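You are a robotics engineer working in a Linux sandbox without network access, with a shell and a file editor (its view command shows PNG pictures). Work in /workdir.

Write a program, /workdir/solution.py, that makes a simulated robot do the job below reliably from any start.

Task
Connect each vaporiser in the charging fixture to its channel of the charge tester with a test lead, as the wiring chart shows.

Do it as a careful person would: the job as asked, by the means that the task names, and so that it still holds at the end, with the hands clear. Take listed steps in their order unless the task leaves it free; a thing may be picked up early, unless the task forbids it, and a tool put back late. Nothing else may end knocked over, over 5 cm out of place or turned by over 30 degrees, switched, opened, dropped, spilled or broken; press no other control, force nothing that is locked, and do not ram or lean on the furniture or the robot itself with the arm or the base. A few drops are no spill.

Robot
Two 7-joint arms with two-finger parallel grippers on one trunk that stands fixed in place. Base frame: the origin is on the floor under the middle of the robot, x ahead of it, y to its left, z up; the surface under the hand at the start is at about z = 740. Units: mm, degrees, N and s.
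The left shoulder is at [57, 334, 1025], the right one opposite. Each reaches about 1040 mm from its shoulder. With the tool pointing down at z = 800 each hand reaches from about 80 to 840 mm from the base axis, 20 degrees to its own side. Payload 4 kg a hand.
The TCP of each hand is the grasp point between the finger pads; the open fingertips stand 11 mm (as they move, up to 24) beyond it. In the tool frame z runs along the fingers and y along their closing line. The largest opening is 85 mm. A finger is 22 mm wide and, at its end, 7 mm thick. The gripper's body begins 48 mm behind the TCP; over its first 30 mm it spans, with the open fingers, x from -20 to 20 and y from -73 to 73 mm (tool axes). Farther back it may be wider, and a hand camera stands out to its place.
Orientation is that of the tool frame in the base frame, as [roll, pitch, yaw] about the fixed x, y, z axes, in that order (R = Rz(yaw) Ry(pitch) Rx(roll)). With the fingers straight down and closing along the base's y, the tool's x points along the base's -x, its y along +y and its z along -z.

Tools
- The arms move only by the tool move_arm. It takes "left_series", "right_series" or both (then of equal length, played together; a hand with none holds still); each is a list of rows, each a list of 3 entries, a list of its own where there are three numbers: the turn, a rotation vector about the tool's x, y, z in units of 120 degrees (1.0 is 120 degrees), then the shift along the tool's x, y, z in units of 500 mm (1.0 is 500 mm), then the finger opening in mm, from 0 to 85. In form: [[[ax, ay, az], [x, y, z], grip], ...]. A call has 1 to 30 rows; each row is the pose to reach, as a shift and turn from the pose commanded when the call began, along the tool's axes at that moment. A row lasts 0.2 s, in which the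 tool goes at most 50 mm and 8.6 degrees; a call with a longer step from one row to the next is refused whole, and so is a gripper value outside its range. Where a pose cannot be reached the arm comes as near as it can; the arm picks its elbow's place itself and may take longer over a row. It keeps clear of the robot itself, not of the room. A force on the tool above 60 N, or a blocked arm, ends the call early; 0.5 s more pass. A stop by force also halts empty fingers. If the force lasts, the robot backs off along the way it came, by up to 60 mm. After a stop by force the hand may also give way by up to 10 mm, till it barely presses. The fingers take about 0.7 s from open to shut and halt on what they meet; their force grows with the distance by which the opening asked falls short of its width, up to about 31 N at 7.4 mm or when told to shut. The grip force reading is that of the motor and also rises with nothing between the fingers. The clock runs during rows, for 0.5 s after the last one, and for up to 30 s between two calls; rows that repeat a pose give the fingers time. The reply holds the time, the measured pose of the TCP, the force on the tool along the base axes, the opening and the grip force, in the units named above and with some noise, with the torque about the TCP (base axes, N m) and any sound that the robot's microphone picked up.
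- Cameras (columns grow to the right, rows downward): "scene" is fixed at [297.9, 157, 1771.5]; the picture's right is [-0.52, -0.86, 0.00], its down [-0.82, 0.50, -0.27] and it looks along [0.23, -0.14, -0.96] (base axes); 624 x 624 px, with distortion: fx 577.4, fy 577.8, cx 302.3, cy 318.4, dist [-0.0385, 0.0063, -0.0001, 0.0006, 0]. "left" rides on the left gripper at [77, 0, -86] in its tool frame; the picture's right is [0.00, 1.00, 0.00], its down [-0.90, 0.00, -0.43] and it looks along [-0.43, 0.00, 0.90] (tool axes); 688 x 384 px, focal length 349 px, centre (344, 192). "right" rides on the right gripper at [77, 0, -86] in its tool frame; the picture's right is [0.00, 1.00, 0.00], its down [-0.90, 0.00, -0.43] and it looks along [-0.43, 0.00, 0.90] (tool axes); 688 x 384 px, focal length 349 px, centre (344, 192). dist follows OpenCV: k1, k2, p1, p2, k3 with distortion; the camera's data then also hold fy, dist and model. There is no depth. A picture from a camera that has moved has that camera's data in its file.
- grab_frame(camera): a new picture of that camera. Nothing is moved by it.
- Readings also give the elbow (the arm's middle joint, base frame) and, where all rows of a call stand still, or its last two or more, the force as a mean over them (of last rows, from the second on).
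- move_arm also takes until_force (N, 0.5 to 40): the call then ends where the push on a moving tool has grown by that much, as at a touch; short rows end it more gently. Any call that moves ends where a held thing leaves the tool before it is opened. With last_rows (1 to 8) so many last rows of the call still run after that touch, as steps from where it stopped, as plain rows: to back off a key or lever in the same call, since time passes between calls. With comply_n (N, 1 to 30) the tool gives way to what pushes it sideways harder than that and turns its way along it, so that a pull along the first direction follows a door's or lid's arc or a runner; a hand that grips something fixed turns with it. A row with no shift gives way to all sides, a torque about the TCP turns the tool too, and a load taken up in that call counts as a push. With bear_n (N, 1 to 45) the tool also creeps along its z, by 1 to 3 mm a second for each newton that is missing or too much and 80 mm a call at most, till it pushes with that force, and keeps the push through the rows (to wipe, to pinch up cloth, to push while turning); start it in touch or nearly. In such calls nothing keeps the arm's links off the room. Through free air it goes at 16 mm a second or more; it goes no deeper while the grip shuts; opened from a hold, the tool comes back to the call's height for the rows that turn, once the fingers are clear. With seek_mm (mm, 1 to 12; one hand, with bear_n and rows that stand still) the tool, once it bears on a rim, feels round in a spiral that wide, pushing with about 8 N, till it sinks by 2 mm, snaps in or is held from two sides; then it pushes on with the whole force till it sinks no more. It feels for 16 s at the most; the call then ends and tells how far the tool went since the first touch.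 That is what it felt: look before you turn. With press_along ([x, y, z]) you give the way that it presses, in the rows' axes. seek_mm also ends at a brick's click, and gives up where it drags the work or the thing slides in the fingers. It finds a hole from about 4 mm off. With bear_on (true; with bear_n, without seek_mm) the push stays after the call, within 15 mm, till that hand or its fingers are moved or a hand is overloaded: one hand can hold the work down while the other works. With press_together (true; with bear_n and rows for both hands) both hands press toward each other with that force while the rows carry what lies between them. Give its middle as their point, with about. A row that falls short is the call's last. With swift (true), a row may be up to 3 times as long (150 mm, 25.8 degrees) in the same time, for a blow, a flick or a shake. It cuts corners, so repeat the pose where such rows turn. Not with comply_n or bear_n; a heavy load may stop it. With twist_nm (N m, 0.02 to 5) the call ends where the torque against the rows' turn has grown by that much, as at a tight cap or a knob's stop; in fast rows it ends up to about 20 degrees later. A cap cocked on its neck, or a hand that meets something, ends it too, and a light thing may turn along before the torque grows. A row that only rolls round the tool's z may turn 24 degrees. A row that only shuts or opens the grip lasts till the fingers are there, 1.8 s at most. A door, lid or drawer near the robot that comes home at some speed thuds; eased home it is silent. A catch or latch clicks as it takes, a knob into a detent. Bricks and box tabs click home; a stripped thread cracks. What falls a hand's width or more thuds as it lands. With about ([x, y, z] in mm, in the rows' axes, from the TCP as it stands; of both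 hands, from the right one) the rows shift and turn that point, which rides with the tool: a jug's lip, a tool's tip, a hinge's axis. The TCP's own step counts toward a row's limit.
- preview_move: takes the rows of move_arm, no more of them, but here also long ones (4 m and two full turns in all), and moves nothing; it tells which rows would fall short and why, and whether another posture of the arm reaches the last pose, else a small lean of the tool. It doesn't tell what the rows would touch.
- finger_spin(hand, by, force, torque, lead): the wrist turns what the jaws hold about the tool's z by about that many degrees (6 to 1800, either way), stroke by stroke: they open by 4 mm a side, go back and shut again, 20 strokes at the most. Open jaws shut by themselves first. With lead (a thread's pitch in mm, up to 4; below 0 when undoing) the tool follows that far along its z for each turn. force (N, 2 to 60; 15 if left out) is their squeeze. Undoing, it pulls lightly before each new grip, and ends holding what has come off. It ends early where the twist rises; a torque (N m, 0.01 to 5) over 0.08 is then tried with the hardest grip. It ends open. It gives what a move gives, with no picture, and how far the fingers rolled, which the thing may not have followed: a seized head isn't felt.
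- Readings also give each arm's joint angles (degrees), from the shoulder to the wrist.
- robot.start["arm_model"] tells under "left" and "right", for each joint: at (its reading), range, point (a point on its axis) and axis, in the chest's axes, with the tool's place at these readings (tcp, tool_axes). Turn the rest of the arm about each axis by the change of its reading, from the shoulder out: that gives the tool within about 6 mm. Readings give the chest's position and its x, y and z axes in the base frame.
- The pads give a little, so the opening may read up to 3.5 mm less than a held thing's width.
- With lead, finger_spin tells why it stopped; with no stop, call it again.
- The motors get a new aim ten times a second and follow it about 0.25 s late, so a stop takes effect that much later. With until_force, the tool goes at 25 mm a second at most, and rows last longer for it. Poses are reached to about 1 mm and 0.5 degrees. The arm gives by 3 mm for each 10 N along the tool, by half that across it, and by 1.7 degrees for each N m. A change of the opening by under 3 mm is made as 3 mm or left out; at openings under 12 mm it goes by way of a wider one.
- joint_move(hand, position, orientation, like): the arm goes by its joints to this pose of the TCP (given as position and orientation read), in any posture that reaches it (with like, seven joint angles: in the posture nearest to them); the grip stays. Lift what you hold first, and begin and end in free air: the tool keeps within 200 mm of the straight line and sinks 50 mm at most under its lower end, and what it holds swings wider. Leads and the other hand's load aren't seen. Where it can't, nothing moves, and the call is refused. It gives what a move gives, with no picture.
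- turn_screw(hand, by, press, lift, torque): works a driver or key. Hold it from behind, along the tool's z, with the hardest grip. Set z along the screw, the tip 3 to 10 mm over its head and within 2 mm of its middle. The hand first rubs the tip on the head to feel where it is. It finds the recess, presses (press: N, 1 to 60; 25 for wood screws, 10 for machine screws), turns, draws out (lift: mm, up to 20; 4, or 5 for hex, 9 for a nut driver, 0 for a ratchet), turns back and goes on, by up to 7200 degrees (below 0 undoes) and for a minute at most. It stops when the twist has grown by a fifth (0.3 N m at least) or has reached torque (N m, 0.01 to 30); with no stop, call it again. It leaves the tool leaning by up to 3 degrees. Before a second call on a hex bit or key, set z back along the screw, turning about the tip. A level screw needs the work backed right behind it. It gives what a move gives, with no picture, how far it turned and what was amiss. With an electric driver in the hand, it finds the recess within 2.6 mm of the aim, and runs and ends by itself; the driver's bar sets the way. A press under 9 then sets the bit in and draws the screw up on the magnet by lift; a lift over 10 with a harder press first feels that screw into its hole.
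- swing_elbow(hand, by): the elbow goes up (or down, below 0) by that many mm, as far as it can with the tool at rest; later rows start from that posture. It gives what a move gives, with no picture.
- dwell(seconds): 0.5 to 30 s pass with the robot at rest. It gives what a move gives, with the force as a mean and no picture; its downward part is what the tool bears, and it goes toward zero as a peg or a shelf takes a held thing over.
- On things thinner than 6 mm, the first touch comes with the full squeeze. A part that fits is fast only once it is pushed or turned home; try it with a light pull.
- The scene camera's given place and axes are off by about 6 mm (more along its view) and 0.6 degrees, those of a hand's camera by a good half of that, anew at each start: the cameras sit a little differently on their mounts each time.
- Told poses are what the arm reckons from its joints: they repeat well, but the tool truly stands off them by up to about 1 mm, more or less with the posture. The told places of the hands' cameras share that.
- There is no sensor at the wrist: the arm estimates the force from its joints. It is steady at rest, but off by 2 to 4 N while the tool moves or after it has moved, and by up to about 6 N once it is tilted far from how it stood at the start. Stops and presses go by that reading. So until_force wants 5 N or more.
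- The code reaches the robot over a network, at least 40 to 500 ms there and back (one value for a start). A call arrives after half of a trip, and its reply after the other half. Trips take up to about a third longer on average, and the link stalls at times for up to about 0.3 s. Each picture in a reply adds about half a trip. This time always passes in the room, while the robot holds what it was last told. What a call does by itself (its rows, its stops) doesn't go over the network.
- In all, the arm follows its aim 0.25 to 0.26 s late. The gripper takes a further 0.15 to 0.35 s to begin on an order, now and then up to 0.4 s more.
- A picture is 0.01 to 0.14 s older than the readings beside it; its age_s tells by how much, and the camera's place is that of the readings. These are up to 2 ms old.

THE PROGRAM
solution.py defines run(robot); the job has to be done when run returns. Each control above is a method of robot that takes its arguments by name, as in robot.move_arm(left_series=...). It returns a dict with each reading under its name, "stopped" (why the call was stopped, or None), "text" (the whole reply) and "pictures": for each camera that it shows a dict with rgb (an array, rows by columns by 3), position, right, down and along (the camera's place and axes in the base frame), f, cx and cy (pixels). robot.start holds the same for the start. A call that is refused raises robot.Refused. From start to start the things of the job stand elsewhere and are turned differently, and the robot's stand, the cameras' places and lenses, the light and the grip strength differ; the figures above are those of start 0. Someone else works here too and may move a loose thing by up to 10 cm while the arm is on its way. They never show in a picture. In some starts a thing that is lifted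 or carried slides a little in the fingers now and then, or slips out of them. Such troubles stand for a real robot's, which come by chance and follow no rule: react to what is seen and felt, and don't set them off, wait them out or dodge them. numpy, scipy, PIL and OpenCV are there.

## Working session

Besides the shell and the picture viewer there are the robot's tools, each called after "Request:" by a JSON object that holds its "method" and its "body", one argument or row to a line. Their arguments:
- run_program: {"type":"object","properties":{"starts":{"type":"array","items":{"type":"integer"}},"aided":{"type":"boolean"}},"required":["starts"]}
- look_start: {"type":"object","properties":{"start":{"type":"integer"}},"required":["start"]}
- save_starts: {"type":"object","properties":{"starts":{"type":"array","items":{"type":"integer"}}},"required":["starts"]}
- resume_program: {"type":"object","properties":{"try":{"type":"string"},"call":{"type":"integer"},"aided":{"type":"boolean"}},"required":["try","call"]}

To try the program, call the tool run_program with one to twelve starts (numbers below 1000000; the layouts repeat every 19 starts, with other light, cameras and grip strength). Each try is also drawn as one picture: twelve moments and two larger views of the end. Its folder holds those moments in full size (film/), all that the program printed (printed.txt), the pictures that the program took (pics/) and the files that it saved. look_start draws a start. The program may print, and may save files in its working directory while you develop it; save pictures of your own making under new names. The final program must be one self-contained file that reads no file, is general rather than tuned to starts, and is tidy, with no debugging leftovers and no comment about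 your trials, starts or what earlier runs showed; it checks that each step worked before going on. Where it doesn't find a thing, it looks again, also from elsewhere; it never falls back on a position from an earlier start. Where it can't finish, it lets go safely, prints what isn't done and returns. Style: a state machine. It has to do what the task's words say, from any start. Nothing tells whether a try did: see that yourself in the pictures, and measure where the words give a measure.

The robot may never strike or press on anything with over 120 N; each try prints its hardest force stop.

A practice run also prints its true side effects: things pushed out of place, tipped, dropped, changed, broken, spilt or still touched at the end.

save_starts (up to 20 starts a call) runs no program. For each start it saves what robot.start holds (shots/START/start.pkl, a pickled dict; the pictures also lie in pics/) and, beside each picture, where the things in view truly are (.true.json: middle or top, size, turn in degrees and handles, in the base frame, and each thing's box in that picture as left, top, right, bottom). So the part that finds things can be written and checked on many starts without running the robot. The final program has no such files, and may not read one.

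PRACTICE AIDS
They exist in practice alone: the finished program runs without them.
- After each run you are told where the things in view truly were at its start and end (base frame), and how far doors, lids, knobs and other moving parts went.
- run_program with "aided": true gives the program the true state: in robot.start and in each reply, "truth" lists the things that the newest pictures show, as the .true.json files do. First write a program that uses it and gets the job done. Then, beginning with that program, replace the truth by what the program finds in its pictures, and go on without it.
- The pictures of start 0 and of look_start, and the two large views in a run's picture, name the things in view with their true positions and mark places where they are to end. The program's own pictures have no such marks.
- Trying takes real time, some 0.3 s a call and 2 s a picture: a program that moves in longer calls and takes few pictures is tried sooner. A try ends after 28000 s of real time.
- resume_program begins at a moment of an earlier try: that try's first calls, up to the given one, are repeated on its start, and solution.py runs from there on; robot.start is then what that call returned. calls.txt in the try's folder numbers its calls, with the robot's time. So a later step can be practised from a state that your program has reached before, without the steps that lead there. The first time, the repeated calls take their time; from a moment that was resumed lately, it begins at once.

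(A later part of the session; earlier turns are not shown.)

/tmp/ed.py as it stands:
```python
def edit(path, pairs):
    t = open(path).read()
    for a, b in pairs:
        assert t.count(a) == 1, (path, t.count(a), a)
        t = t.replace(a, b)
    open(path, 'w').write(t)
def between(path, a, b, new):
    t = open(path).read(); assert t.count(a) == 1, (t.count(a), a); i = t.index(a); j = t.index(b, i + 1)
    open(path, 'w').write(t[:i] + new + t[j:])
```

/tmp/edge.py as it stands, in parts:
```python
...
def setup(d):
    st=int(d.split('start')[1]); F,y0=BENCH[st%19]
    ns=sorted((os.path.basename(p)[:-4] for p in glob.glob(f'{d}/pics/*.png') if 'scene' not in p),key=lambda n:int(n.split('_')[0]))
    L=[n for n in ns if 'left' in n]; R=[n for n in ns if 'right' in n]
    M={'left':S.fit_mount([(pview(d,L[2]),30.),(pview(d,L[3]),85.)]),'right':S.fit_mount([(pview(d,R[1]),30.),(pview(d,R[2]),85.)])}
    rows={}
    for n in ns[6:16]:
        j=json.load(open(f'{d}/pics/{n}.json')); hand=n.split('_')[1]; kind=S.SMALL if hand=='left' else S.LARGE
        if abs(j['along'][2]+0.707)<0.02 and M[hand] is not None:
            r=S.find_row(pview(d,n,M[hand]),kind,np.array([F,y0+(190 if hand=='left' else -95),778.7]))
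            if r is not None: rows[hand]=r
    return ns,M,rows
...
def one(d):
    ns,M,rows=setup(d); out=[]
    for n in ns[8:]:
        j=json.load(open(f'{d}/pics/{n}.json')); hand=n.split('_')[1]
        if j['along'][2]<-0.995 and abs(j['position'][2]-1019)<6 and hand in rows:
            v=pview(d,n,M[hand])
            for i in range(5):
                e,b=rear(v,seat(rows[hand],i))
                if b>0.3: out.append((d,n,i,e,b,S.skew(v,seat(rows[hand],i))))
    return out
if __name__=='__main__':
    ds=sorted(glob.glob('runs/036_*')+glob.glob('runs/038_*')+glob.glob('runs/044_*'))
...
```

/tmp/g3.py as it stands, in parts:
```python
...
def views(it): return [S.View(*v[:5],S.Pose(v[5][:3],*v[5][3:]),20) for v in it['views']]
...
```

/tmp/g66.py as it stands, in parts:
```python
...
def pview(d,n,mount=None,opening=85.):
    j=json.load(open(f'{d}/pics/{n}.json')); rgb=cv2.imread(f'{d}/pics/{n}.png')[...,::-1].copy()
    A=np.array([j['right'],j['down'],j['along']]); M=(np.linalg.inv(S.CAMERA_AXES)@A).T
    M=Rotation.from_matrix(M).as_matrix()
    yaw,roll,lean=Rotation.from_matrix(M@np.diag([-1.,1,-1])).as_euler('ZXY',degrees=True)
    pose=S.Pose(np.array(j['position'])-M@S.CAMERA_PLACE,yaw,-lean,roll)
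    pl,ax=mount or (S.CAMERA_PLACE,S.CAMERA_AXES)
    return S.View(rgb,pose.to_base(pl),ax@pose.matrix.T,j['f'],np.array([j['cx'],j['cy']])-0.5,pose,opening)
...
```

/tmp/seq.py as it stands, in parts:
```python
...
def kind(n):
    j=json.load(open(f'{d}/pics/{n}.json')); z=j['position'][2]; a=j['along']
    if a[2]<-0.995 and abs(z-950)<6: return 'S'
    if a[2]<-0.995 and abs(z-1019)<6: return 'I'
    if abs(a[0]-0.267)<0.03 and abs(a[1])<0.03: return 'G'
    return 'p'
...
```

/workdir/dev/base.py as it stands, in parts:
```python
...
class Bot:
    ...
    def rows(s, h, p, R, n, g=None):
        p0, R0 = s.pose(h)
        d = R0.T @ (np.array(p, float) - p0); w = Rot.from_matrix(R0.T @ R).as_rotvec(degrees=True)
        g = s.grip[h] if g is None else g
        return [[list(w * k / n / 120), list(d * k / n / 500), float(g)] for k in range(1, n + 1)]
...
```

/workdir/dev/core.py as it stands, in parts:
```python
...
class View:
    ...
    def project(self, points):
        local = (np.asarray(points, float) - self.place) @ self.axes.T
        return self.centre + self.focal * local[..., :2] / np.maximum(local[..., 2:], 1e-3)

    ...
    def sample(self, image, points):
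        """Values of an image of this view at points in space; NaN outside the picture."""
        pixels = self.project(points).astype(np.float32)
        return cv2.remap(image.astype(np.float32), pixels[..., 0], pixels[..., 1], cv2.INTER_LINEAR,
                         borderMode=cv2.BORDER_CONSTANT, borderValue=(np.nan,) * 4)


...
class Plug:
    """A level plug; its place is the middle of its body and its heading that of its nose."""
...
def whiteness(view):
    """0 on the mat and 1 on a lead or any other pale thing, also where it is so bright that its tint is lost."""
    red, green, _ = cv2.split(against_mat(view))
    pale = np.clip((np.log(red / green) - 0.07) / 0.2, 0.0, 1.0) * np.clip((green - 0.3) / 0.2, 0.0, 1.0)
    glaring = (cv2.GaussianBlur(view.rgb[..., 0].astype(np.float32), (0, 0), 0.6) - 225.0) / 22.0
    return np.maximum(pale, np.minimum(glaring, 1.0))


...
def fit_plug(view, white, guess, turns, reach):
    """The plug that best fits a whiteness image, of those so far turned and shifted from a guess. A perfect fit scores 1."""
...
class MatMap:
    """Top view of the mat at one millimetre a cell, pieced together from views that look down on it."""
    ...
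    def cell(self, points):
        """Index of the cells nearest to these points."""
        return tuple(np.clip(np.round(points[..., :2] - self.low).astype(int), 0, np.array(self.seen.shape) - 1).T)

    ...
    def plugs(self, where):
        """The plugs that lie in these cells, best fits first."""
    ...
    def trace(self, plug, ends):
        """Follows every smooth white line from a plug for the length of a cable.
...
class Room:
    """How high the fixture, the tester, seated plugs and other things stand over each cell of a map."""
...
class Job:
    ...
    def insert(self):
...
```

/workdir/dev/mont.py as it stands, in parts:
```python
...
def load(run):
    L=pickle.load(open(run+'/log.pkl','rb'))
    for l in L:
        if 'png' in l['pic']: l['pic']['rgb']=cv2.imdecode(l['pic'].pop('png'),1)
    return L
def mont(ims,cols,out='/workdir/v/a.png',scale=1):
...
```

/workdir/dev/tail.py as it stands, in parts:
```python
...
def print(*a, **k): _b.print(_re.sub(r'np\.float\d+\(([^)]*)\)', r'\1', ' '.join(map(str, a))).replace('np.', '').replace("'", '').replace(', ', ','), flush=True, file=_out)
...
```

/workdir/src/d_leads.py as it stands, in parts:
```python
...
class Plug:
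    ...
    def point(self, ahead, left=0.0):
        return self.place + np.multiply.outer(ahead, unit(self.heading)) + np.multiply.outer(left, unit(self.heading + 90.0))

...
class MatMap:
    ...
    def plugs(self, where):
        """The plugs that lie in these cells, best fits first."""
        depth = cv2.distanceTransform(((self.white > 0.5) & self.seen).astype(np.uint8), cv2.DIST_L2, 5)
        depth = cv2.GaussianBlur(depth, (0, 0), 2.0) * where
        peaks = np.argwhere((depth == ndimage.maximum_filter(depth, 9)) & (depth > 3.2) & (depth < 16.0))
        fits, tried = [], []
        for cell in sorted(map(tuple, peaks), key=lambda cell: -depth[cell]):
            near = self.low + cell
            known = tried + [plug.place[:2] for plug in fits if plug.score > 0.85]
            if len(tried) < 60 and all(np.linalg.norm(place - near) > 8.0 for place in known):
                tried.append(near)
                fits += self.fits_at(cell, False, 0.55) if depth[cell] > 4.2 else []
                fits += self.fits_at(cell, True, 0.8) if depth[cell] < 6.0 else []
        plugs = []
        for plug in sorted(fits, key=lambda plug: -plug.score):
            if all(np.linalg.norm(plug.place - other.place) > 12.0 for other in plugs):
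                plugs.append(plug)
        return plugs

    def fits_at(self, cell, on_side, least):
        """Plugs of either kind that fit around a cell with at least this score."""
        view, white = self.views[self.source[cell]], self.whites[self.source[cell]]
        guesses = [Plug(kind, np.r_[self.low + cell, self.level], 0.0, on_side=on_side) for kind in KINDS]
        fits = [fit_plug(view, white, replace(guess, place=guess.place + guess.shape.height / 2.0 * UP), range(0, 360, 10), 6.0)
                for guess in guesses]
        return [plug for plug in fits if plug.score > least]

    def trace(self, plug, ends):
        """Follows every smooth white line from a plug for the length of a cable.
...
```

Request:
{"method": "run_program", "body": {
  "starts": [114,115,116,117,118,119,120,121,122]
}}

```text
start 114: the program ran to its end; ended at 329 s after 249 calls; force stops 0; side effects: none; picture: runs/055_start114/film.png
truly, at the start (base frame, mm): test lead middle [401.0, -39.0, 742.0]; small plug middle [362.0, 185.0, 744.0], turned 5.0 degrees; large plug middle [435.0, -266.0, 744.0], turned -171.0 degrees; test lead middle [374.0, -27.0, 743.0]; small plug middle [403.0, 200.0, 744.0], turned 0.0 degrees; large plug middle [357.0, -256.0, 744.0], turned 174.0 degrees; test lead middle [454.0, -14.0, 742.0]; small plug middle [437.0, 214.0, 744.0], turned 4.0 degrees; large plug middle [473.0, -244.0, 744.0], turned -176.0 degrees; test lead middle [505.0, 62.0, 742.0]; small plug middle [504.0, 291.0, 744.0], turned 0.0 degrees; large plug middle [506.0, -169.0, 744.0], turned -180.0 degrees; test lead middle [538.0, -1.0, 742.0]; small plug middle [556.0, 227.0, 744.0], turned -5.0 degrees; large plug middle [519.0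, -231.0, 744.0], turned 175.0 degrees; pink vaporiser middle [592.0, -365.0, 795.0], turned -96.0 degrees
truly, at the end (base frame, mm): test lead middle [490.0, 119.0, 757.0]; small plug middle [594.0, 238.0, 780.0], turned -90.0 degrees; large plug middle [594.0, -11.0, 780.0], turned -90.0 degrees; test lead middle [514.0, 118.0, 758.0]; small plug middle [594.0, 286.0, 780.0], turned -90.0 degrees; large plug middle [594.0, -53.0, 780.0], turned -90.0 degrees; test lead middle [511.0, 30.0, 760.0]; small plug middle [594.0, 190.0, 780.0], turned -90.0 degrees; large plug middle [594.0, -137.0, 780.0], turned -90.0 degrees; test lead middle [509.0, -16.0, 759.0]; small plug middle [594.0, 142.0, 780.0], turned -90.0 degrees; large plug middle [594.0, -179.0, 780.0], turned -90.0 degrees; test lead middle [483.0, 0.0, 754.0]; small plug middle [594.0, 94.0, 780.0], turned -90.0 degrees; large plug middle [594.0, -95.0, 780.0], turned -90.0 degrees; pink vaporiser middle [592.0, -365.0, 795.0], turned -96.0 degrees

start 115: the program ran to its end; ended at 369 s after 288 calls; force stops 0; side effects: none; picture: runs/055_start115/film.png
truly, at the start (base frame, mm): test lead middle [254.0, 26.0, 742.0]; small plug middle [273.0, 254.0, 744.0], turned -5.0 degrees; large plug middle [236.0, -204.0, 744.0], turned 175.0 degrees; test lead middle [340.0, -35.0, 742.0]; small plug middle [372.0, 191.0, 744.0], turned -5.0 degrees; large plug middle [310.0, -263.0, 744.0], turned 172.0 degrees; test lead middle [348.0, -53.0, 743.0]; small plug middle [324.0, 170.0, 744.0], turned -7.0 degrees; large plug middle [421.0, -272.0, 745.0], turned -166.0 degrees; test lead middle [413.0, 49.0, 743.0]; small plug middle [471.0, 269.0, 744.0], turned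 -12.0 degrees; large plug middle [346.0, -171.0, 745.0], turned 163.0 degrees; test lead middle [423.0, -47.0, 742.0]; small plug middle [478.0, 175.0, 744.0], turned -14.0 degrees; large plug middle [369.0, -271.0, 744.0], turned 172.0 degrees; pink vaporiser middle [492.0, -365.0, 795.0], turned -96.0 degrees
truly, at the end (base frame, mm): test lead middle [414.0, 121.0, 764.0]; small plug middle [494.0, 286.0, 780.0], turned -90.0 degrees; large plug middle [494.0, -53.0, 780.0], turned -90.0 degrees; test lead middle [391.0, 118.0, 756.0]; small plug middle [494.0, 238.0, 780.0], turned -90.0 degrees; large plug middle [494.0, -11.0, 780.0], turned -90.0 degrees; test lead middle [409.0, -16.0, 754.0]; small plug middle [494.0, 141.0, 780.0], turned -88.0 degrees; large plug middle [494.0, -179.0, 780.0], turned -90.0 degrees; test lead middle [410.0, 25.0, 759.0]; small plug middle [494.0, 190.0, 780.0], turned -89.0 degrees; large plug middle [494.0, -137.0, 780.0], turned -90.0 degrees; test lead middle [389.0, -4.0, 753.0]; small plug middle [494.0, 94.0, 780.0], turned -90.0 degrees; large plug middle [494.0, -95.0, 780.0], turned -89.0 degrees; pink vaporiser middle [492.0, -365.0, 795.0], turned -96.0 degrees

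start 116: the program ran to its end; ended at 342 s after 260 calls; force stops 0; side effects: none; picture: runs/055_start116/film.png
truly, at the start (base frame, mm): test lead middle [308.0, -151.0, 742.0]; small plug middle [276.0, 76.0, 744.0], turned 8.0 degrees; large plug middle [341.0, -379.0, 744.0], turned -172.0 degrees; test lead middle [386.0, -156.0, 742.0]; small plug middle [341.0, 68.0, 744.0], turned 12.0 degrees; large plug middle [430.0, -382.0, 744.0], turned -169.0 degrees; test lead middle [366.0, -45.0, 743.0]; small plug middle [344.0, 176.0, 744.0], turned 16.0 degrees; large plug middle [383.0, -264.0, 744.0], turned -156.0 degrees; test lead middle [476.0, -119.0, 743.0]; small plug middle [485.0, 106.0, 744.0], turned 1.0 degrees; large plug middle [504.0, -342.0, 744.0], turned -163.0 degrees; test lead middle [475.0, -37.0, 742.0]; small plug middle [441.0, 187.0, 744.0], turned 2.0 degrees; large plug middle [508.0, -261.0, 744.0], turned -177.0 degrees; pink vaporiser middle [542.0, -465.0, 795.0], turned -96.0 degrees
truly, at the end (base frame, mm): test lead middle [463.0, 20.0, 764.0]; small plug middle [544.0, 186.0, 780.0], turned -90.0 degrees; large plug middle [544.0, -153.0, 780.0], turned -90.0 degrees; test lead middle [459.0, -66.0, 759.0]; small plug middle [544.0, 90.0, 780.0], turned -90.0 degrees; large plug middle [544.0, -237.0, 780.0], turned -90.0 degrees; test lead middle [453.0, -9.0, 755.0]; small plug middle [544.0, 138.0, 780.0], turned -90.0 degrees; large plug middle [544.0, -111.0, 780.0], turned -90.0 degrees; test lead middle [433.0, -101.0, 753.0]; small plug middle [544.0, -6.0, 780.0], turned -90.0 degrees; large plug middle [544.0, -195.0, 780.0], turned -90.0 degrees; test lead middle [458.0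, -118.0, 757.0]; small plug middle [544.0, 42.0, 780.0], turned -90.0 degrees; large plug middle [544.0, -279.0, 780.0], turned -90.0 degrees; pink vaporiser middle [542.0, -465.0, 795.0], turned -96.0 degrees

start 117: the program ran to its end; ended at 380 s after 248 calls; force stops 0; side effects: none; picture: runs/055_start117/film.png
truly, at the start (base frame, mm): test lead middle [385.0, -6.0, 742.0]; small plug middle [382.0, 223.0, 744.0], turned 1.0 degrees; large plug middle [389.0, -237.0, 744.0], turned -179.0 degrees; test lead middle [448.0, -56.0, 742.0]; small plug middle [451.0, 173.0, 744.0], turned -1.0 degrees; large plug middle [446.0, -287.0, 744.0], turned 179.0 degrees; test lead middle [486.0, -19.0, 742.0]; small plug middle [487.0, 209.0, 744.0], turned 0.0 degrees; large plug middle [486.0, -250.0, 744.0], turned 180.0 degrees; test lead middle [552.0, -115.0, 742.0]; small plug middle [536.0, 113.0, 744.0], turned 4.0 degrees; large plug middle [568.0, -345.0, 744.0], turned -176.0 degrees; test lead middle [628.0, -103.0, 742.0]; small plug middle [617.0, 125.0, 744.0], turned 2.0 degrees; large plug middle [637.0, -334.0, 744.0], turned -178.0 degrees; pink vaporiser middle [642.0, -415.0, 795.0], turned -96.0 degrees
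truly, at the end (base frame, mm): test lead middle [562.0, 71.0, 765.0]; small plug middle [644.0, 236.0, 780.0], turned -89.0 degrees; large plug middle [644.0, -103.0, 780.0], turned -90.0 degrees; test lead middle [541.0, 68.0, 756.0]; small plug middle [644.0, 188.0, 780.0], turned -90.0 degrees; large plug middle [644.0, -60.0, 780.0], turned -90.0 degrees; test lead middle [560.0, -19.0, 760.0]; small plug middle [644.0, 140.0, 780.0], turned -90.0 degrees; large plug middle [644.0, -187.0, 780.0], turned -90.0 degrees; test lead middle [558.0, -66.0, 758.0]; small plug middle [644.0, 92.0, 780.0], turned -89.0 degrees; large plug middle [644.0, -229.0, 780.0], turned -90.0 degrees; test lead middle [533.0, -53.0, 753.0]; small plug middle [644.0, 44.0, 780.0], turned -90.0 degrees; large plug middle [644.0, -145.0, 780.0], turned -89.0 degrees; pink vaporiser middle [642.0, -415.0, 795.0], turned -96.0 degrees

start 118: the program ran to its end; ended at 526 s after 385 calls; force stops 0; side effects: none; picture: runs/055_start118/film.png
truly, at the start (base frame, mm): test lead middle [352.0, -7.0, 742.0]; small plug middle [343.0, 221.0, 744.0], turned 2.0 degrees; large plug middle [361.0, -238.0, 744.0], turned -178.0 degrees; test lead middle [397.0, -16.0, 742.0]; small plug middle [392.0, 213.0, 744.0], turned 2.0 degrees; large plug middle [404.0, -246.0, 744.0], turned -178.0 degrees; test lead middle [443.0, 17.0, 742.0]; small plug middle [433.0, 246.0, 744.0], turned 3.0 degrees; large plug middle [456.0, -213.0, 744.0], turned -177.0 degrees; test lead middle [590.0, -98.0, 742.0]; small plug middle [583.0, 130.0, 746.0], turned 7.0 degrees; large plug middle [592.0, -328.0, 744.0], turned -177.0 degrees; test lead middle [572.0,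 -23.0, 742.0]; small plug middle [571.0, 205.0, 744.0], turned 1.0 degrees; large plug middle [570.0, -253.0, 744.0], turned 179.0 degrees; pink vaporiser middle [592.0, -415.0, 795.0], turned -96.0 degrees
truly, at the end (base frame, mm): test lead middle [513.0, 72.0, 765.0]; small plug middle [594.0, 236.0, 780.0], turned -89.0 degrees; large plug middle [594.0, -103.0, 780.0], turned -90.0 degrees; test lead middle [490.0, 69.0, 756.0]; small plug middle [594.0, 188.0, 780.0], turned -90.0 degrees; large plug middle [594.0, -61.0, 779.0], turned -90.0 degrees; test lead middle [511.0, -17.0, 760.0]; small plug middle [594.0, 140.0, 780.0], turned -90.0 degrees; large plug middle [594.0, -187.0, 780.0], turned -90.0 degrees; test lead middle [483.0, -53.0, 753.0]; small plug middle [594.0, 44.0, 780.0], turned -90.0 degrees; large plug middle [594.0, -145.0, 780.0], turned -90.0 degrees; test lead middle [507.0, -67.0, 758.0]; small plug middle [594.0, 92.0, 780.0], turned -89.0 degrees; large plug middle [594.0, -229.0, 780.0], turned -90.0 degrees; pink vaporiser middle [592.0, -415.0, 795.0], turned -96.0 degrees

start 119: the program ran to its end; ended at 334 s after 266 calls; force stops 0; side effects: none; picture: runs/055_start119/film.png
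truly, at the start (base frame, mm): test lead middle [324.0, -125.0, 744.0]; small plug middle [336.0, 97.0, 745.0], turned -18.0 degrees; large plug middle [333.0, -352.0, 744.0], turned -177.0 degrees; test lead middle [302.0, -34.0, 742.0]; small plug middle [298.0, 194.0, 744.0], turned 1.0 degrees; large plug middle [307.0, -265.0, 744.0], turned -179.0 degrees; test lead middle [334.0, -46.0, 743.0]; small plug middle [328.0, 181.0, 744.0], turned 1.0 degrees; large plug middle [344.0, -275.0, 745.0], turned -177.0 degrees; test lead middle [368.0, -25.0, 742.0]; small plug middle [362.0, 204.0, 744.0], turned 2.0 degrees; large plug middle [374.0, -256.0, 744.0], turned -178.0 degrees; test lead middle [456.0, -23.0, 742.0]; small plug middle [474.0, 205.0, 744.0], turned -5.0 degrees; large plug middle [437.0, -253.0, 744.0], turned 175.0 degrees; pink vaporiser middle [492.0, -465.0, 795.0], turned -96.0 degrees
truly, at the end (base frame, mm): test lead middle [390.0, 19.0, 757.0]; small plug middle [494.0, 138.0, 780.0], turned -90.0 degrees; large plug middle [494.0, -111.0, 780.0], turned -90.0 degrees; test lead middle [411.0, 20.0, 765.0]; small plug middle [494.0, 186.0, 780.0], turned -90.0 degrees; large plug middle [494.0, -153.0, 780.0], turned -90.0 degrees; test lead middle [410.0, -69.0, 760.0]; small plug middle [494.0, 90.0, 780.0], turned -89.0 degrees; large plug middle [494.0, -237.0, 780.0], turned -90.0 degrees; test lead middle [409.0, -115.0, 758.0]; small plug middle [494.0, 42.0, 780.0], turned -90.0 degrees; large plug middle [494.0, -279.0, 780.0], turned -90.0 degrees; test lead middle [386.0, -90.0, 754.0]; small plug middle [494.0, -6.0, 780.0], turned -90.0 degrees; large plug middle [494.0, -195.0, 780.0], turned -90.0 degrees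; pink vaporiser middle [492.0, -465.0, 795.0], turned -96.0 degrees

start 120: the program ran to its end; ended at 384 s after 265 calls; force stops 0; side effects: none; picture: runs/055_start120/film.png
truly, at the start (base frame, mm): test lead middle [330.0, 94.0, 742.0]; small plug middle [329.0, 323.0, 744.0], turned 0.0 degrees; large plug middle [331.0, -137.0, 744.0], turned -180.0 degrees; test lead middle [395.0, 131.0, 742.0]; small plug middle [401.0, 360.0, 744.0], turned -1.0 degrees; large plug middle [391.0, -100.0, 744.0], turned 179.0 degrees; test lead middle [478.0, 85.0, 742.0]; small plug middle [475.0, 313.0, 744.0], turned 1.0 degrees; large plug middle [481.0, -147.0, 744.0], turned -179.0 degrees; test lead middle [540.0, 74.0, 742.0]; small plug middle [513.0, 301.0, 744.0], turned 7.0 degrees; large plug middle [568.0, -155.0, 744.0], turned -169.0 degrees; test lead middle [567.0, 146.0, 742.0]; small plug middle [563.0, 375.0, 744.0], turned 1.0 degrees; large plug middle [576.0, -85.0, 744.0], turned -174.0 degrees; pink vaporiser middle [592.0, -265.0, 795.0], turned -96.0 degrees
truly, at the end (base frame, mm): test lead middle [513.0, 221.0, 765.0]; small plug middle [594.0, 386.0, 780.0], turned -89.0 degrees; large plug middle [594.0, 47.0, 780.0], turned -90.0 degrees; test lead middle [491.0, 218.0, 756.0]; small plug middle [594.0, 338.0, 780.0], turned -90.0 degrees; large plug middle [594.0, 89.0, 780.0], turned -90.0 degrees; test lead middle [510.0, 130.0, 759.0]; small plug middle [594.0, 290.0, 780.0], turned -90.0 degrees; large plug middle [594.0, -37.0, 780.0], turned -90.0 degrees; test lead middle [483.0, 99.0, 753.0]; small plug middle [594.0, 194.0, 780.0], turned -90.0 degrees; large plug middle [594.0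, 5.0, 780.0], turned -90.0 degrees; test lead middle [508.0, 83.0, 757.0]; small plug middle [594.0, 242.0, 780.0], turned -90.0 degrees; large plug middle [594.0, -79.0, 780.0], turned -90.0 degrees; pink vaporiser middle [592.0, -265.0, 795.0], turned -96.0 degrees

start 121: the program ran to its end; ended at 464 s after 353 calls; force stops 0; side effects: none; picture: runs/055_start121/film.png
truly, at the start (base frame, mm): test lead middle [481.0, 17.0, 742.0]; small plug middle [520.0, 240.0, 744.0], turned -2.0 degrees; large plug middle [447.0, -211.0, 744.0], turned 170.0 degrees; test lead middle [503.0, -4.0, 743.0]; small plug middle [445.0, 217.0, 744.0], turned 16.0 degrees; large plug middle [562.0, -227.0, 744.0], turned -167.0 degrees; test lead middle [627.0, -18.0, 743.0]; small plug middle [646.0, 209.0, 746.0], turned -6.0 degrees; large plug middle [617.0, -249.0, 744.0], turned 177.0 degrees; test lead middle [537.0, 89.0, 743.0]; small plug middle [557.0, 316.0, 744.0], turned -5.0 degrees; large plug middle [517.0, -141.0, 745.0], turned 174.0 degrees; test lead middle [643.0, 47.0, 743.0]; small plug middle [632.0, 275.0, 744.0], turned 3.0 degrees; large plug middle [654.0, -183.0, 744.0], turned -177.0 degrees; pink vaporiser middle [642.0, -315.0, 795.0], turned -96.0 degrees
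truly, at the end (base frame, mm): test lead middle [540.0, 169.0, 758.0]; small plug middle [644.0, 288.0, 780.0], turned -90.0 degrees; test lead middle [560.0, 85.0, 760.0]; small plug middle [644.0, 240.0, 780.0], turned -90.0 degrees; large plug middle [644.0, -86.0, 780.0], turned -90.0 degrees; test lead middle [535.0, 49.0, 753.0]; small plug middle [644.0, 144.0, 780.0], turned -90.0 degrees; large plug middle [644.0, -45.0, 780.0], turned -90.0 degrees; test lead middle [566.0, 166.0, 756.0]; small plug middle [644.0, 336.0, 780.0], turned -90.0 degrees; large plug middle [644.0, -3.0, 780.0], turned -90.0 degrees; test lead middle [557.0, 34.0, 758.0]; small plug middle [644.0, 192.0, 780.0], turned -90.0 degrees; large plug middle [644.0, -129.0, 780.0], turned -90.0 degrees; pink vaporiser middle [642.0, -315.0, 795.0], turned -96.0 degrees; orange vaporiser middle [642.0, -385.0, 795.0], turned -91.0 degrees

start 122: the program ran to its end; ended at 1730 s after 1361 calls; force stops 0; side effects: none; picture: runs/055_start122/film.png
truly, at the start (base frame, mm): test lead middle [451.0, 70.0, 742.0]; small plug middle [459.0, 297.0, 746.0], turned -7.0 degrees; large plug middle [448.0, -159.0, 744.0], turned 179.0 degrees; test lead middle [403.0, 103.0, 742.0]; small plug middle [399.0, 332.0, 744.0], turned 1.0 degrees; large plug middle [408.0, -128.0, 744.0], turned -179.0 degrees; test lead middle [533.0, 66.0, 742.0]; small plug middle [562.0, 293.0, 744.0], turned -7.0 degrees; large plug middle [506.0, -163.0, 744.0], turned 173.0 degrees; test lead middle [463.0, 141.0, 743.0]; small plug middle [468.0, 368.0, 744.0], turned -1.0 degrees; large plug middle [464.0, -89.0, 745.0], turned -177.0 degrees; test lead middle [567.0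, 166.0, 742.0]; small plug middle [577.0, 395.0, 744.0], turned -3.0 degrees; large plug middle [554.0, -64.0, 744.0], turned 177.0 degrees; pink vaporiser middle [592.0, -265.0, 795.0], turned -96.0 degrees
truly, at the end (base frame, mm): test lead middle [476.0, 121.0, 749.0]; small plug middle [477.0, 349.0, 746.0], turned 163.0 degrees; large plug middle [475.0, -109.0, 746.0], turned -163.0 degrees; test lead middle [402.0, 103.0, 742.0]; small plug middle [399.0, 332.0, 744.0], turned 1.0 degrees; large plug middle [408.0, -128.0, 744.0], turned -179.0 degrees; test lead middle [484.0, 109.0, 753.0]; small plug middle [593.0, 194.0, 780.0], turned -91.0 degrees; large plug middle [594.0, 5.0, 779.0], turned -90.0 degrees; test lead middle [510.0, 129.0, 760.0]; small plug middle [593.0, 290.0, 780.0], turned -89.0 degrees; large plug middle [594.0, -37.0, 780.0], turned -90.0 degrees; test lead middle [508.0, 81.0, 757.0]; small plug middle [593.0, 242.0, 780.0], turned -89.0 degrees; large plug middle [594.0, -79.0, 780.0], turned -90.0 degrees; pink vaporiser middle [592.0, -265.0, 795.0], turned -96.0 degrees
Not done: no lead could be taken and plugged in. Vaporisers not connected: yellow, red.
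```

```bash
cd /workdir && cmp solution.py dev/final_v4.py && echo "solution is v4"; for d in runs/055_*; do echo "$d: [$(cat $d/printed.txt | head -3)]"; done; cat /tmp/fin.py | head -30; ./py /tmp/fin.py runs/055_start121; cp v/a.png v/f121.png; ./py /tmp/seq.py runs/055_start122 200 700; cp v/a.png v/s122.png
```

```text
solution is v4
runs/055_start114: []
runs/055_start115: []
runs/055_start116: []
runs/055_start117: []
runs/055_start118: []
runs/055_start119: []
runs/055_start120: []
runs/055_start121: []
runs/055_start122: [Not done: no lead could be taken and plugged in. Vaporisers not connected: yellow, red.]
import sys; sys.path.insert(0,'/tmp')
from g66 import *
import os
out=[]
for d in sys.argv[1:]:
    st=int(d.split('start')[1]); F,y0=BENCH[st%19]; tiles=[]
    for kind,y in ((S.SMALL,y0+190),(S.LARGE,y0-95)):
        ns=sorted((os.path.basename(p)[:-4] for p in glob.glob(f'{d}/pics/*_{kind.hand}.png')),key=lambda n:int(n.split('_')[0]))
        c=ns[2:4] if kind is S.SMALL else ns[1:3]
        m=S.fit_mount([(pview(d,c[0]),30.),(pview(d,c[1]),85.)])
        v=pview(d,ns[-1],m); row=S.Row(kind,np.array([F,y,778.7]),0.)
        for i in range(5):
            p=row.socket(i)-kind.length/2*S.unit(0); p[2]=780
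            a,b=np.mgrid[20:-22:-1/3,16:-16:-1/3]
            tiles.append(np.nan_to_num(v.sample(v.rgb,p+a[...,None]*S.unit(0)+b[...,None]*S.unit(90))).astype(np.uint8).copy())
    im=np.hstack(tiles); cv2.putText(im,str(st),(2,im.shape[0]-4),0,0.5,(255,255,0),1); out.append(im)
mont(out,1)
 | p018rr | S024lrlrlr | I045lr | S048lrlrlr | I069lr | S073lrlrlr | p083lr | G101lrr | I123lr | S127lrlrlr | p137lr | G153lrr | I172lr | S175lrlrlr | p187lr | G204lrll | I221lr | S224lrlrlr | p234r | I254lr | S257lrlrlr | p267lr | G282lrr | I302lr | S305lrlrlr | p315lr | I338lr | S341lrlrlr | p351lr | I373lr | S376lrlrlr | p385lr | I408lr | S411lrlrlr | p421lr | I444lr | S447lrlrlr | p456lr | I479lr | S482lrlrlr | p492lr | I514lr | S518lrlrlr | p527lr | I549lr | S552lrlrlr | p561lr | I584lr | S587lrlrlr | p596lr | I619lr | S622lrlrlr | p631lr | I654lr | S657lrlrlr | p666lr | I688lr | S691lrlrlr | p700lr | I722lr | S725lrlrlr | p734lr | I755lr | S758lrlrlr | p767r | I785lr | S788lrlrlr | p797lr | I817lr | S821lrlrlr | p830lr | I852lr | S855lrlrlr | p865lr | I887lr | S890lrlrlr | p899lr | I922lr | S925lrlrlr | p934lr | I956lr | S959lrlrlr | p969lr | I991lr | S994lrlrlr | p1003lr | I1024lr | S1027lrlrlr | p1036lr | I1058lr | S1061lrlrlr | p1071lr | I1092lr | S1095lrlrlr | p1104lr | I1127lr | S1130lrlrlr | p1139lr | I1159lr | S1162lrlrlr | p1171lr | I1194lr | S1197lrlrlr | p1206lr | I1227lr | S1230lrlrlr | p1239lr | I1262lr | S1265lrlrlr | p1274r | I1292lr | S1295lrlrlr | p1304lr | I1327lr | S1330lrlrlr | p1339r | I1357lr | S1360lrlrlr | p1369lr | I1392lr | S1395lrlrlr | p1404lr | I1426lr
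```

View /workdir/v/f121.png

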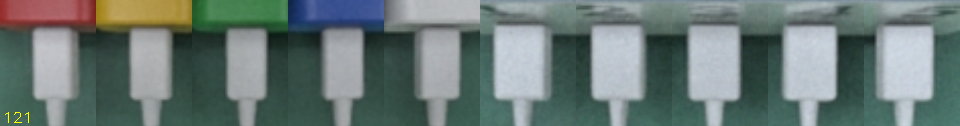

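View /workdir/v/s122.png

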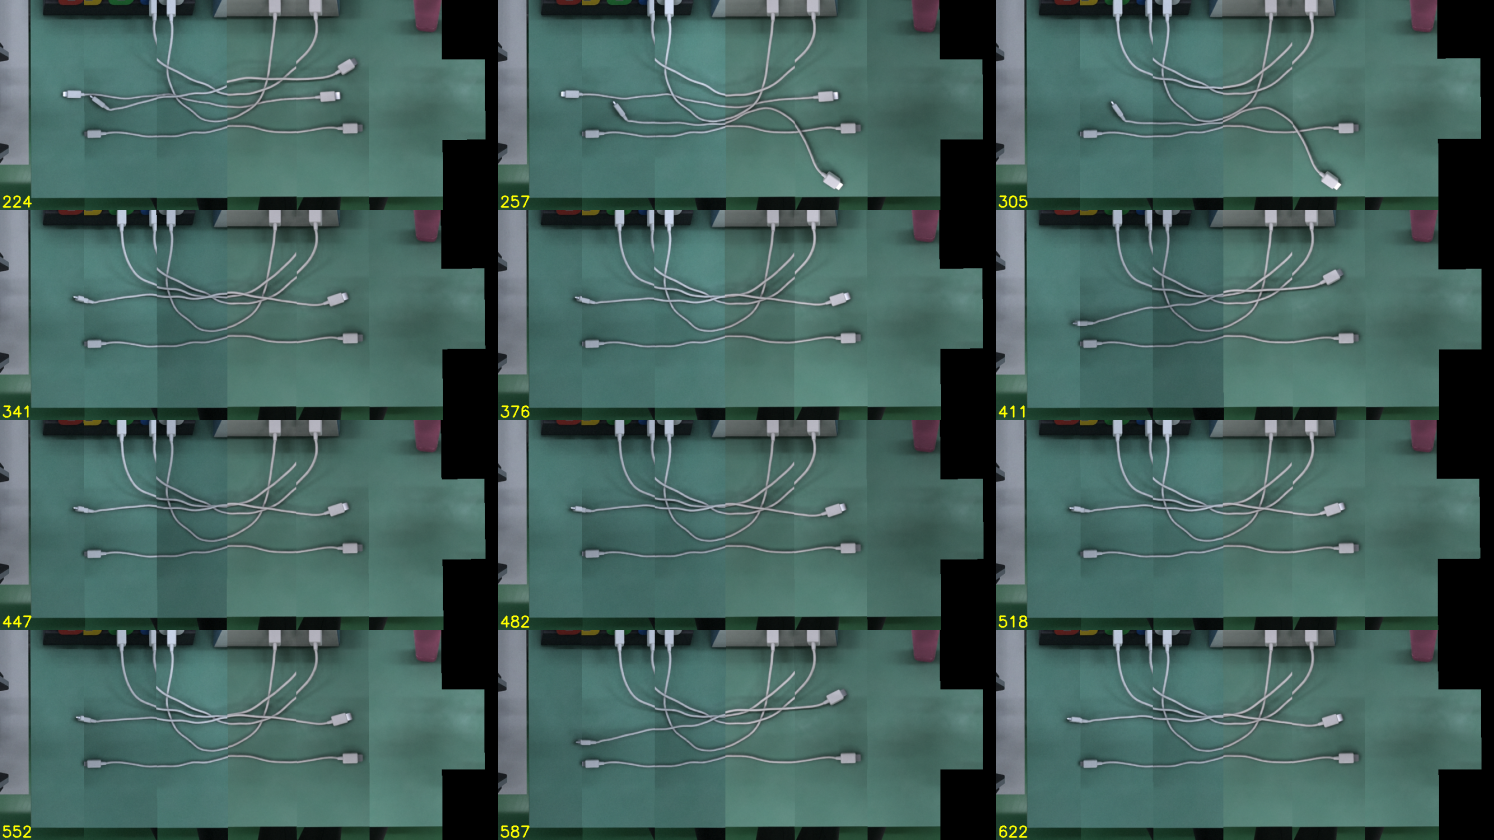

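```bash
cd /workdir && cat > /tmp/cl.py <<'E'
import sys; sys.path.insert(0,'/tmp')
from g66 import *
d='runs/055_start122'; T=[]
for n in ('187_left','188_right','315_left','316_right','351_left','352_right','456_left','457_right'):
    p=glob.glob(f'{d}/pics/{n}.png')
    if not p: print('no',n); continue
    im=cv2.imread(p[0])[...,::-1]; T.append(cv2.resize(im[90:330,254:434],None,fx=2,fy=2,interpolation=cv2.INTER_CUBIC))
mont(T,4)
E
./py /tmp/cl.py; python3 - <<'E'
import glob,os
d='/workdir/runs/055_start122'
ns=sorted((os.path.basename(p)[:-4] for p in glob.glob(f'{d}/pics/*.png')),key=lambda n:int(n.split('_')[0]))
calls=[int(l.split()[0]) for l in open(f'{d}/calls.txt') if 'grab' in l]
ns=[n for n in ns if not n.startswith('000')]
print(len(ns),len(calls),[(n,c) for n,c in zip(ns,calls) if 170<int(n.split('_')[0])<380 and 'left' in n])
E
./build 1 0 8
```

```text
413 413 [('172_left', 145), ('175_left', 148), ('178_left', 151), ('182_left', 154), ('187_left', 158), ('204_left', 174), ('208_left', 177), ('210_left', 179), ('221_left', 189), ('224_left', 192), ('227_left', 195), ('231_left', 198), ('254_left', 219), ('257_left', 222), ('260_left', 225), ('263_left', 228), ('267_left', 231), ('282_left', 245), ('302_left', 264), ('305_left', 267), ('308_left', 270), ('311_left', 273), ('315_left', 276), ('338_left', 298), ('341_left', 301), ('344_left', 304), ('347_left', 307), ('351_left', 310), ('373_left', 331), ('376_left', 334), ('379_left', 337)]
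```

View /workdir/v/a.png

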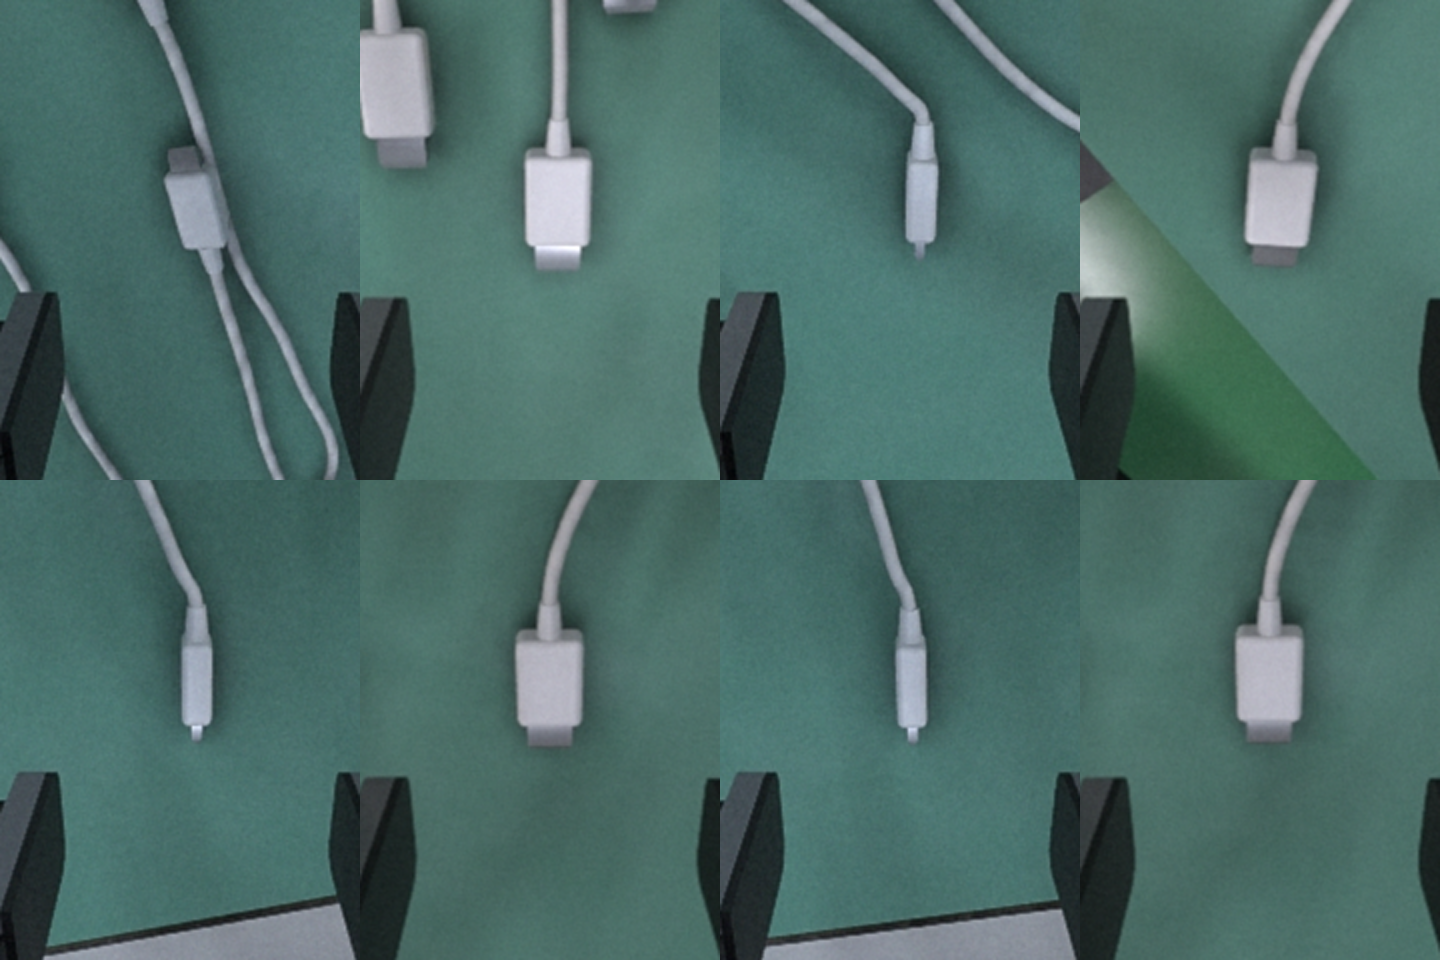

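Request:
{"method": "run_program", "body": {
  "starts": [122],
  "aided": true
}}

```text
start 122: the program ran to its end; ended at 28 s after 18 calls; force stops 0; side effects: none; picture: runs/056_start122/film.png
truly, at the start (base frame, mm): test lead middle [451.0, 70.0, 742.0]; small plug middle [459.0, 297.0, 746.0], turned -7.0 degrees; large plug middle [448.0, -159.0, 744.0], turned 179.0 degrees; test lead middle [403.0, 103.0, 742.0]; small plug middle [399.0, 332.0, 744.0], turned 1.0 degrees; large plug middle [408.0, -128.0, 744.0], turned -179.0 degrees; test lead middle [533.0, 66.0, 742.0]; small plug middle [562.0, 293.0, 744.0], turned -7.0 degrees; large plug middle [506.0, -163.0, 744.0], turned 173.0 degrees; test lead middle [463.0, 141.0, 743.0]; small plug middle [468.0, 368.0, 744.0], turned -1.0 degrees; large plug middle [464.0, -89.0, 745.0], turned -177.0 degrees; test lead middle [567.0, 166.0, 742.0]; small plug middle [577.0, 395.0, 744.0], turned -3.0 degrees; large plug middle [554.0, -64.0, 744.0], turned 177.0 degrees; pink vaporiser middle [592.0, -265.0, 795.0], turned -96.0 degrees
truly, at the end (base frame, mm): test lead middle [451.0, 70.0, 742.0]; small plug middle [459.0, 297.0, 746.0], turned -7.0 degrees; large plug middle [448.0, -159.0, 744.0], turned 179.0 degrees; test lead middle [403.0, 103.0, 742.0]; small plug middle [399.0, 332.0, 744.0], turned 1.0 degrees; large plug middle [408.0, -128.0, 744.0], turned -179.0 degrees; test lead middle [533.0, 66.0, 742.0]; small plug middle [562.0, 293.0, 744.0], turned -7.0 degrees; large plug middle [506.0, -163.0, 744.0], turned 173.0 degrees; test lead middle [463.0, 141.0, 743.0]; small plug middle [468.0, 368.0, 744.0], turned -1.0 degrees; large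 plug middle [464.0, -89.0, 745.0], turned -177.0 degrees; test lead middle [567.0, 166.0, 742.0]; small plug middle [577.0, 395.0, 744.0], turned -3.0 degrees; large plug middle [554.0, -64.0, 744.0], turned 177.0 degrees; pink vaporiser middle [592.0, -265.0, 795.0], turned -96.0 degrees
```

```bash
cd /workdir && cat > /tmp/rev.py <<'E'
import sys; sys.path.insert(0,'/tmp')
from edge import *
from dataclasses import replace
def surveys(d,ns):
    out=[];last=None
    for n in ns[8:]:
        j=json.load(open(f'{d}/pics/{n}.json')); k=j['along'][2]<-0.995 and abs(j['position'][2]-950)<6
        if k and (not last or len(out[-1])==6): out.append([])
        if k: out[-1].append(n)
        last=k
    return [s for s in out if len(s)==6]
def room(d,s,M,rows):
    vs=[pview(d,n,M[n.split('_')[1]]) for n in s]; mid=np.round(rows['left'].middle[:2])
    mm=S.MatMap(vs,mid-[345,680],mid+[80,210],740.)
    return S.Room(mm,{S.SMALL:rows['left'],S.LARGE:rows['right']},{k:set() for k in S.KINDS})
def flipped(mm,p):
    c=mm.cell(p.place); return S.fit_plug(mm.views[mm.source[c]],mm.whites[mm.source[c]],replace(p,heading=p.heading+180),(-10,0,10),4.0)
if __name__=='__main__':
    d='runs/055_start122'; ns,M,rows=setup(d); ss=surveys(d,ns)
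    for s in ss[:5]:
        r=room(d,s,M,rows); ps=r.map.plugs(r.floor); print(s[0])
        L=[p for p in ps if p.kind is S.LARGE]
        for p in ps:
            if p.kind is S.SMALL and abs(p.place[0]-459)<15 and abs(p.place[1]-297)<20:
                q=flipped(r.map,p)
                print('  ',p.place.round(),round(p.heading),round(p.score,2),'flip',q.place.round(),round(q.heading),round(q.score,2),r.map.trace(p,L).round(),r.map.trace(q,L).round())
    v=pview(d,'187_left',M['left'],50.); w=S.whiteness(v)
    for h in (83,263): 
        q=S.fit_plug(v,w,S.Plug(S.SMALL,np.array([459.,297,744]),h),(-8,0,8),4.); print(h,q.place,q.heading,q.score)
    r=room(d,ss[4],M,rows); c=r.map.cell(np.array([459.,297,744])); v2=r.map.views[r.map.source[c]]; w2=r.map.whites[r.map.source[c]]
    T=[]
    for vv,ww in ((v2,w2),(v,w)):
        x,y=vv.project(np.array([459.,297,744])).astype(int); k=50 if vv is v2 else 75
        T+= [cv2.resize(a[y-k:y+k,x-k:x+k],(360,360),interpolation=cv2.INTER_CUBIC) for a in (vv.rgb,np.dstack([(ww*255).astype(np.uint8)]*3))]
    mont(T,4)
E
./py /tmp/rev.py
```

```text
024_left
   [458. 296. 744.] 84 0.75 flip [459. 302. 744.] 249 0.73 [ 165. 1263.   85.  334.    3.] [44019. 46089. 41770. 57202. 51722.]
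048_left
   [458. 296. 744.] 83 0.76 flip [459. 302. 744.] 250 0.74 [340. 167. 917.  87.   3.] [57614. 44018. 44241. 42090. 51865.]
073_left
   [458. 296. 744.] 83 0.76 flip [459. 302. 744.] 248 0.74 [ 345. 1285.  168.   86.    3.] [10014.  2741. 10196.  5878. 10874.]
127_left
   [458. 296. 744.] 84 0.75 flip [459. 302. 744.] 249 0.73 [109.  31.   3.  48.] [ 2905. 10714. 11473.  6257.]
175_left
   [458. 296. 744.] 82 0.76 flip [459. 302. 744.] 249 0.73 [200.  47.   5.] [43359. 41256. 51079.]
83 [458.28 296.07 744.  ] 82.0 0.7661261425298705
263 [459.56 301.58 744.  ] 249.5 0.7391645289952534
```

View /workdir/v/a.png

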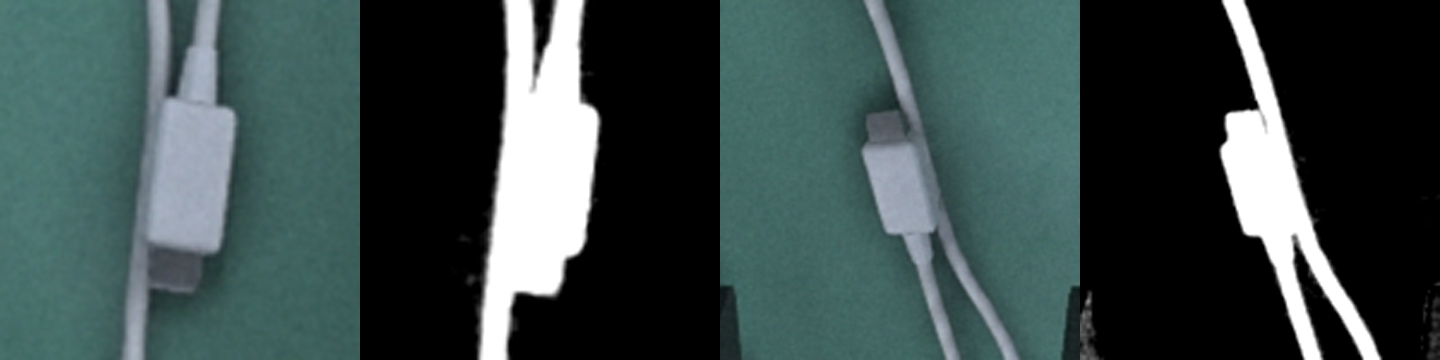

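```bash
cd /workdir && cp -r src src_bak9 && cat > /tmp/e10.py <<'E'
import sys; sys.path.insert(0,'/tmp')
from ed import *
edit('src/d_leads.py',[("""                plugs.append(plug)
        return plugs
""","""                plugs.append(plug)
        return [self.right_way_round(plug, [other for other in plugs if other.kind is not plug.kind]) for plug in plugs]

    def right_way_round(self, plug, mates):
        \"\"\"Beside another cable a plug may fit as well back to front; then its own cable tells which way it points.\"\"\"
        source = self.source[self.cell(plug.place)]
        turned = fit_plug(self.views[source], self.whites[source], replace(plug, heading=plug.heading + 180.0), (-12, 0, 12), 6.0)
        if not mates or turned.score < plug.score - 0.15:
            return plug
        cost = self.trace(turned, mates).min()
        return replace(turned, score=plug.score) if cost < 300.0 and cost < 0.5 * self.trace(plug, mates).min() else plug
""")])
E
python3 /tmp/e10.py && cat > /tmp/rev2.py <<'E'
import sys; sys.path.insert(0,'/tmp')
from rev import *
import time
def one(d):
    ns,M,rows=setup(d); out=[]
    if len(rows)<2: return out
    for s in surveys(d,ns)[:14]:
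        r=room(d,s,M,rows); mm=r.map; f=S.MatMap.right_way_round
        S.MatMap.right_way_round=lambda s,p,m:p
        ps=mm.plugs(r.floor); S.MatMap.right_way_round=f
        for p in ps:
            mates=[o for o in ps if o.kind is not p.kind]; src=mm.source[mm.cell(p.place)]
            t=S.fit_plug(mm.views[src],mm.whites[src],replace(p,heading=p.heading+180),(-12,0,12),6.)
            rec=dict(d=d,s=s[0],kind=p.kind.name,place=p.place,h=p.heading,sc=p.score,tsc=t.score,side=p.on_side)
            if mates and t.score>p.score-0.15:
                rec['c']=mm.trace(p,mates).min(); rec['tc']=mm.trace(t,mates).min()
                a,b=np.mgrid[35:-35:-.5,25:-25:-.5]; v=mm.views[src]
                rec['im']=np.nan_to_num(v.sample(v.rgb,p.point(a,b))).astype(np.uint8)
            out.append(rec)
    return out
if __name__=='__main__':
    ds=sorted(glob.glob('runs/036_*')+glob.glob('runs/038_*')+glob.glob('runs/044_*')+glob.glob('runs/052_*')+glob.glob('runs/055_*'))
    res=sum(Pool(4).map(one,ds,1),[]); pickle.dump(res,open('/tmp/rev2.pkl','wb'))
    amb=[r for r in res if 'c' in r]; fl=[r for r in amb if r['tc']<300 and r['tc']<.5*r['c']]
    print(len(res),'plugs',len(amb),'ambiguous',len(fl),'flipped; ambiguous with score>.7:',sum(r['sc']>.7 for r in amb))
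    print('gap hist (score>.7)',np.histogram([r['sc']-r['tsc'] for r in res if r['sc']>.7],np.arange(-.05,.41,.05))[0])
    for r in fl: print(r['d'][-8:],r['s'],r['kind'],r['place'].round(),round(r['h']),round(r['sc'],2),round(r['tsc'],2),round(r['c']),round(r['tc']))
    odd=[r for r in amb if r not in fl and r['sc']>.68 and r['c']>60] if False else [r for r in amb if not any(r is x for x in fl) and r['sc']>.68 and r['c']>60]
    print(len(odd),'kept though untraced')
    T=[r['im'].copy() for r in fl[:14]]+[np.zeros_like(amb[0]['im'])]+[r['im'].copy() for r in odd[:27]]
    mont(T,14)
E
time ./py /tmp/rev2.py
```

```text
2425 plugs 134 ambiguous 7 flipped; ambiguous with score>.7: 46
gap hist (score>.7) [   1   14   14   17   49   67  239 1398  529]
_start65 046_left small [461. 303. 744.] 250 0.74 0.77 2388 3
_start65 124_left small [461. 303. 744.] 250 0.76 0.76 2231 3
_start65 179_left small [461. 303. 744.] 250 0.75 0.74 36417 3
_start75 065_left large [ 586. -296.  744.] 110 0.69 0.77 48995 4
_start96 179_left small [396.  95. 744.] 229 0.64 0.6 2161 221
_start98 507_left small [ 411. -220.  744.] 28 0.7 0.65 18970 30
start115 278_left large [513.  96. 744.] 0 0.59 0.56 3401 232
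20 kept though untraced
real	5m47.329s
user	10m31.915s
sys	0m10.294s
```

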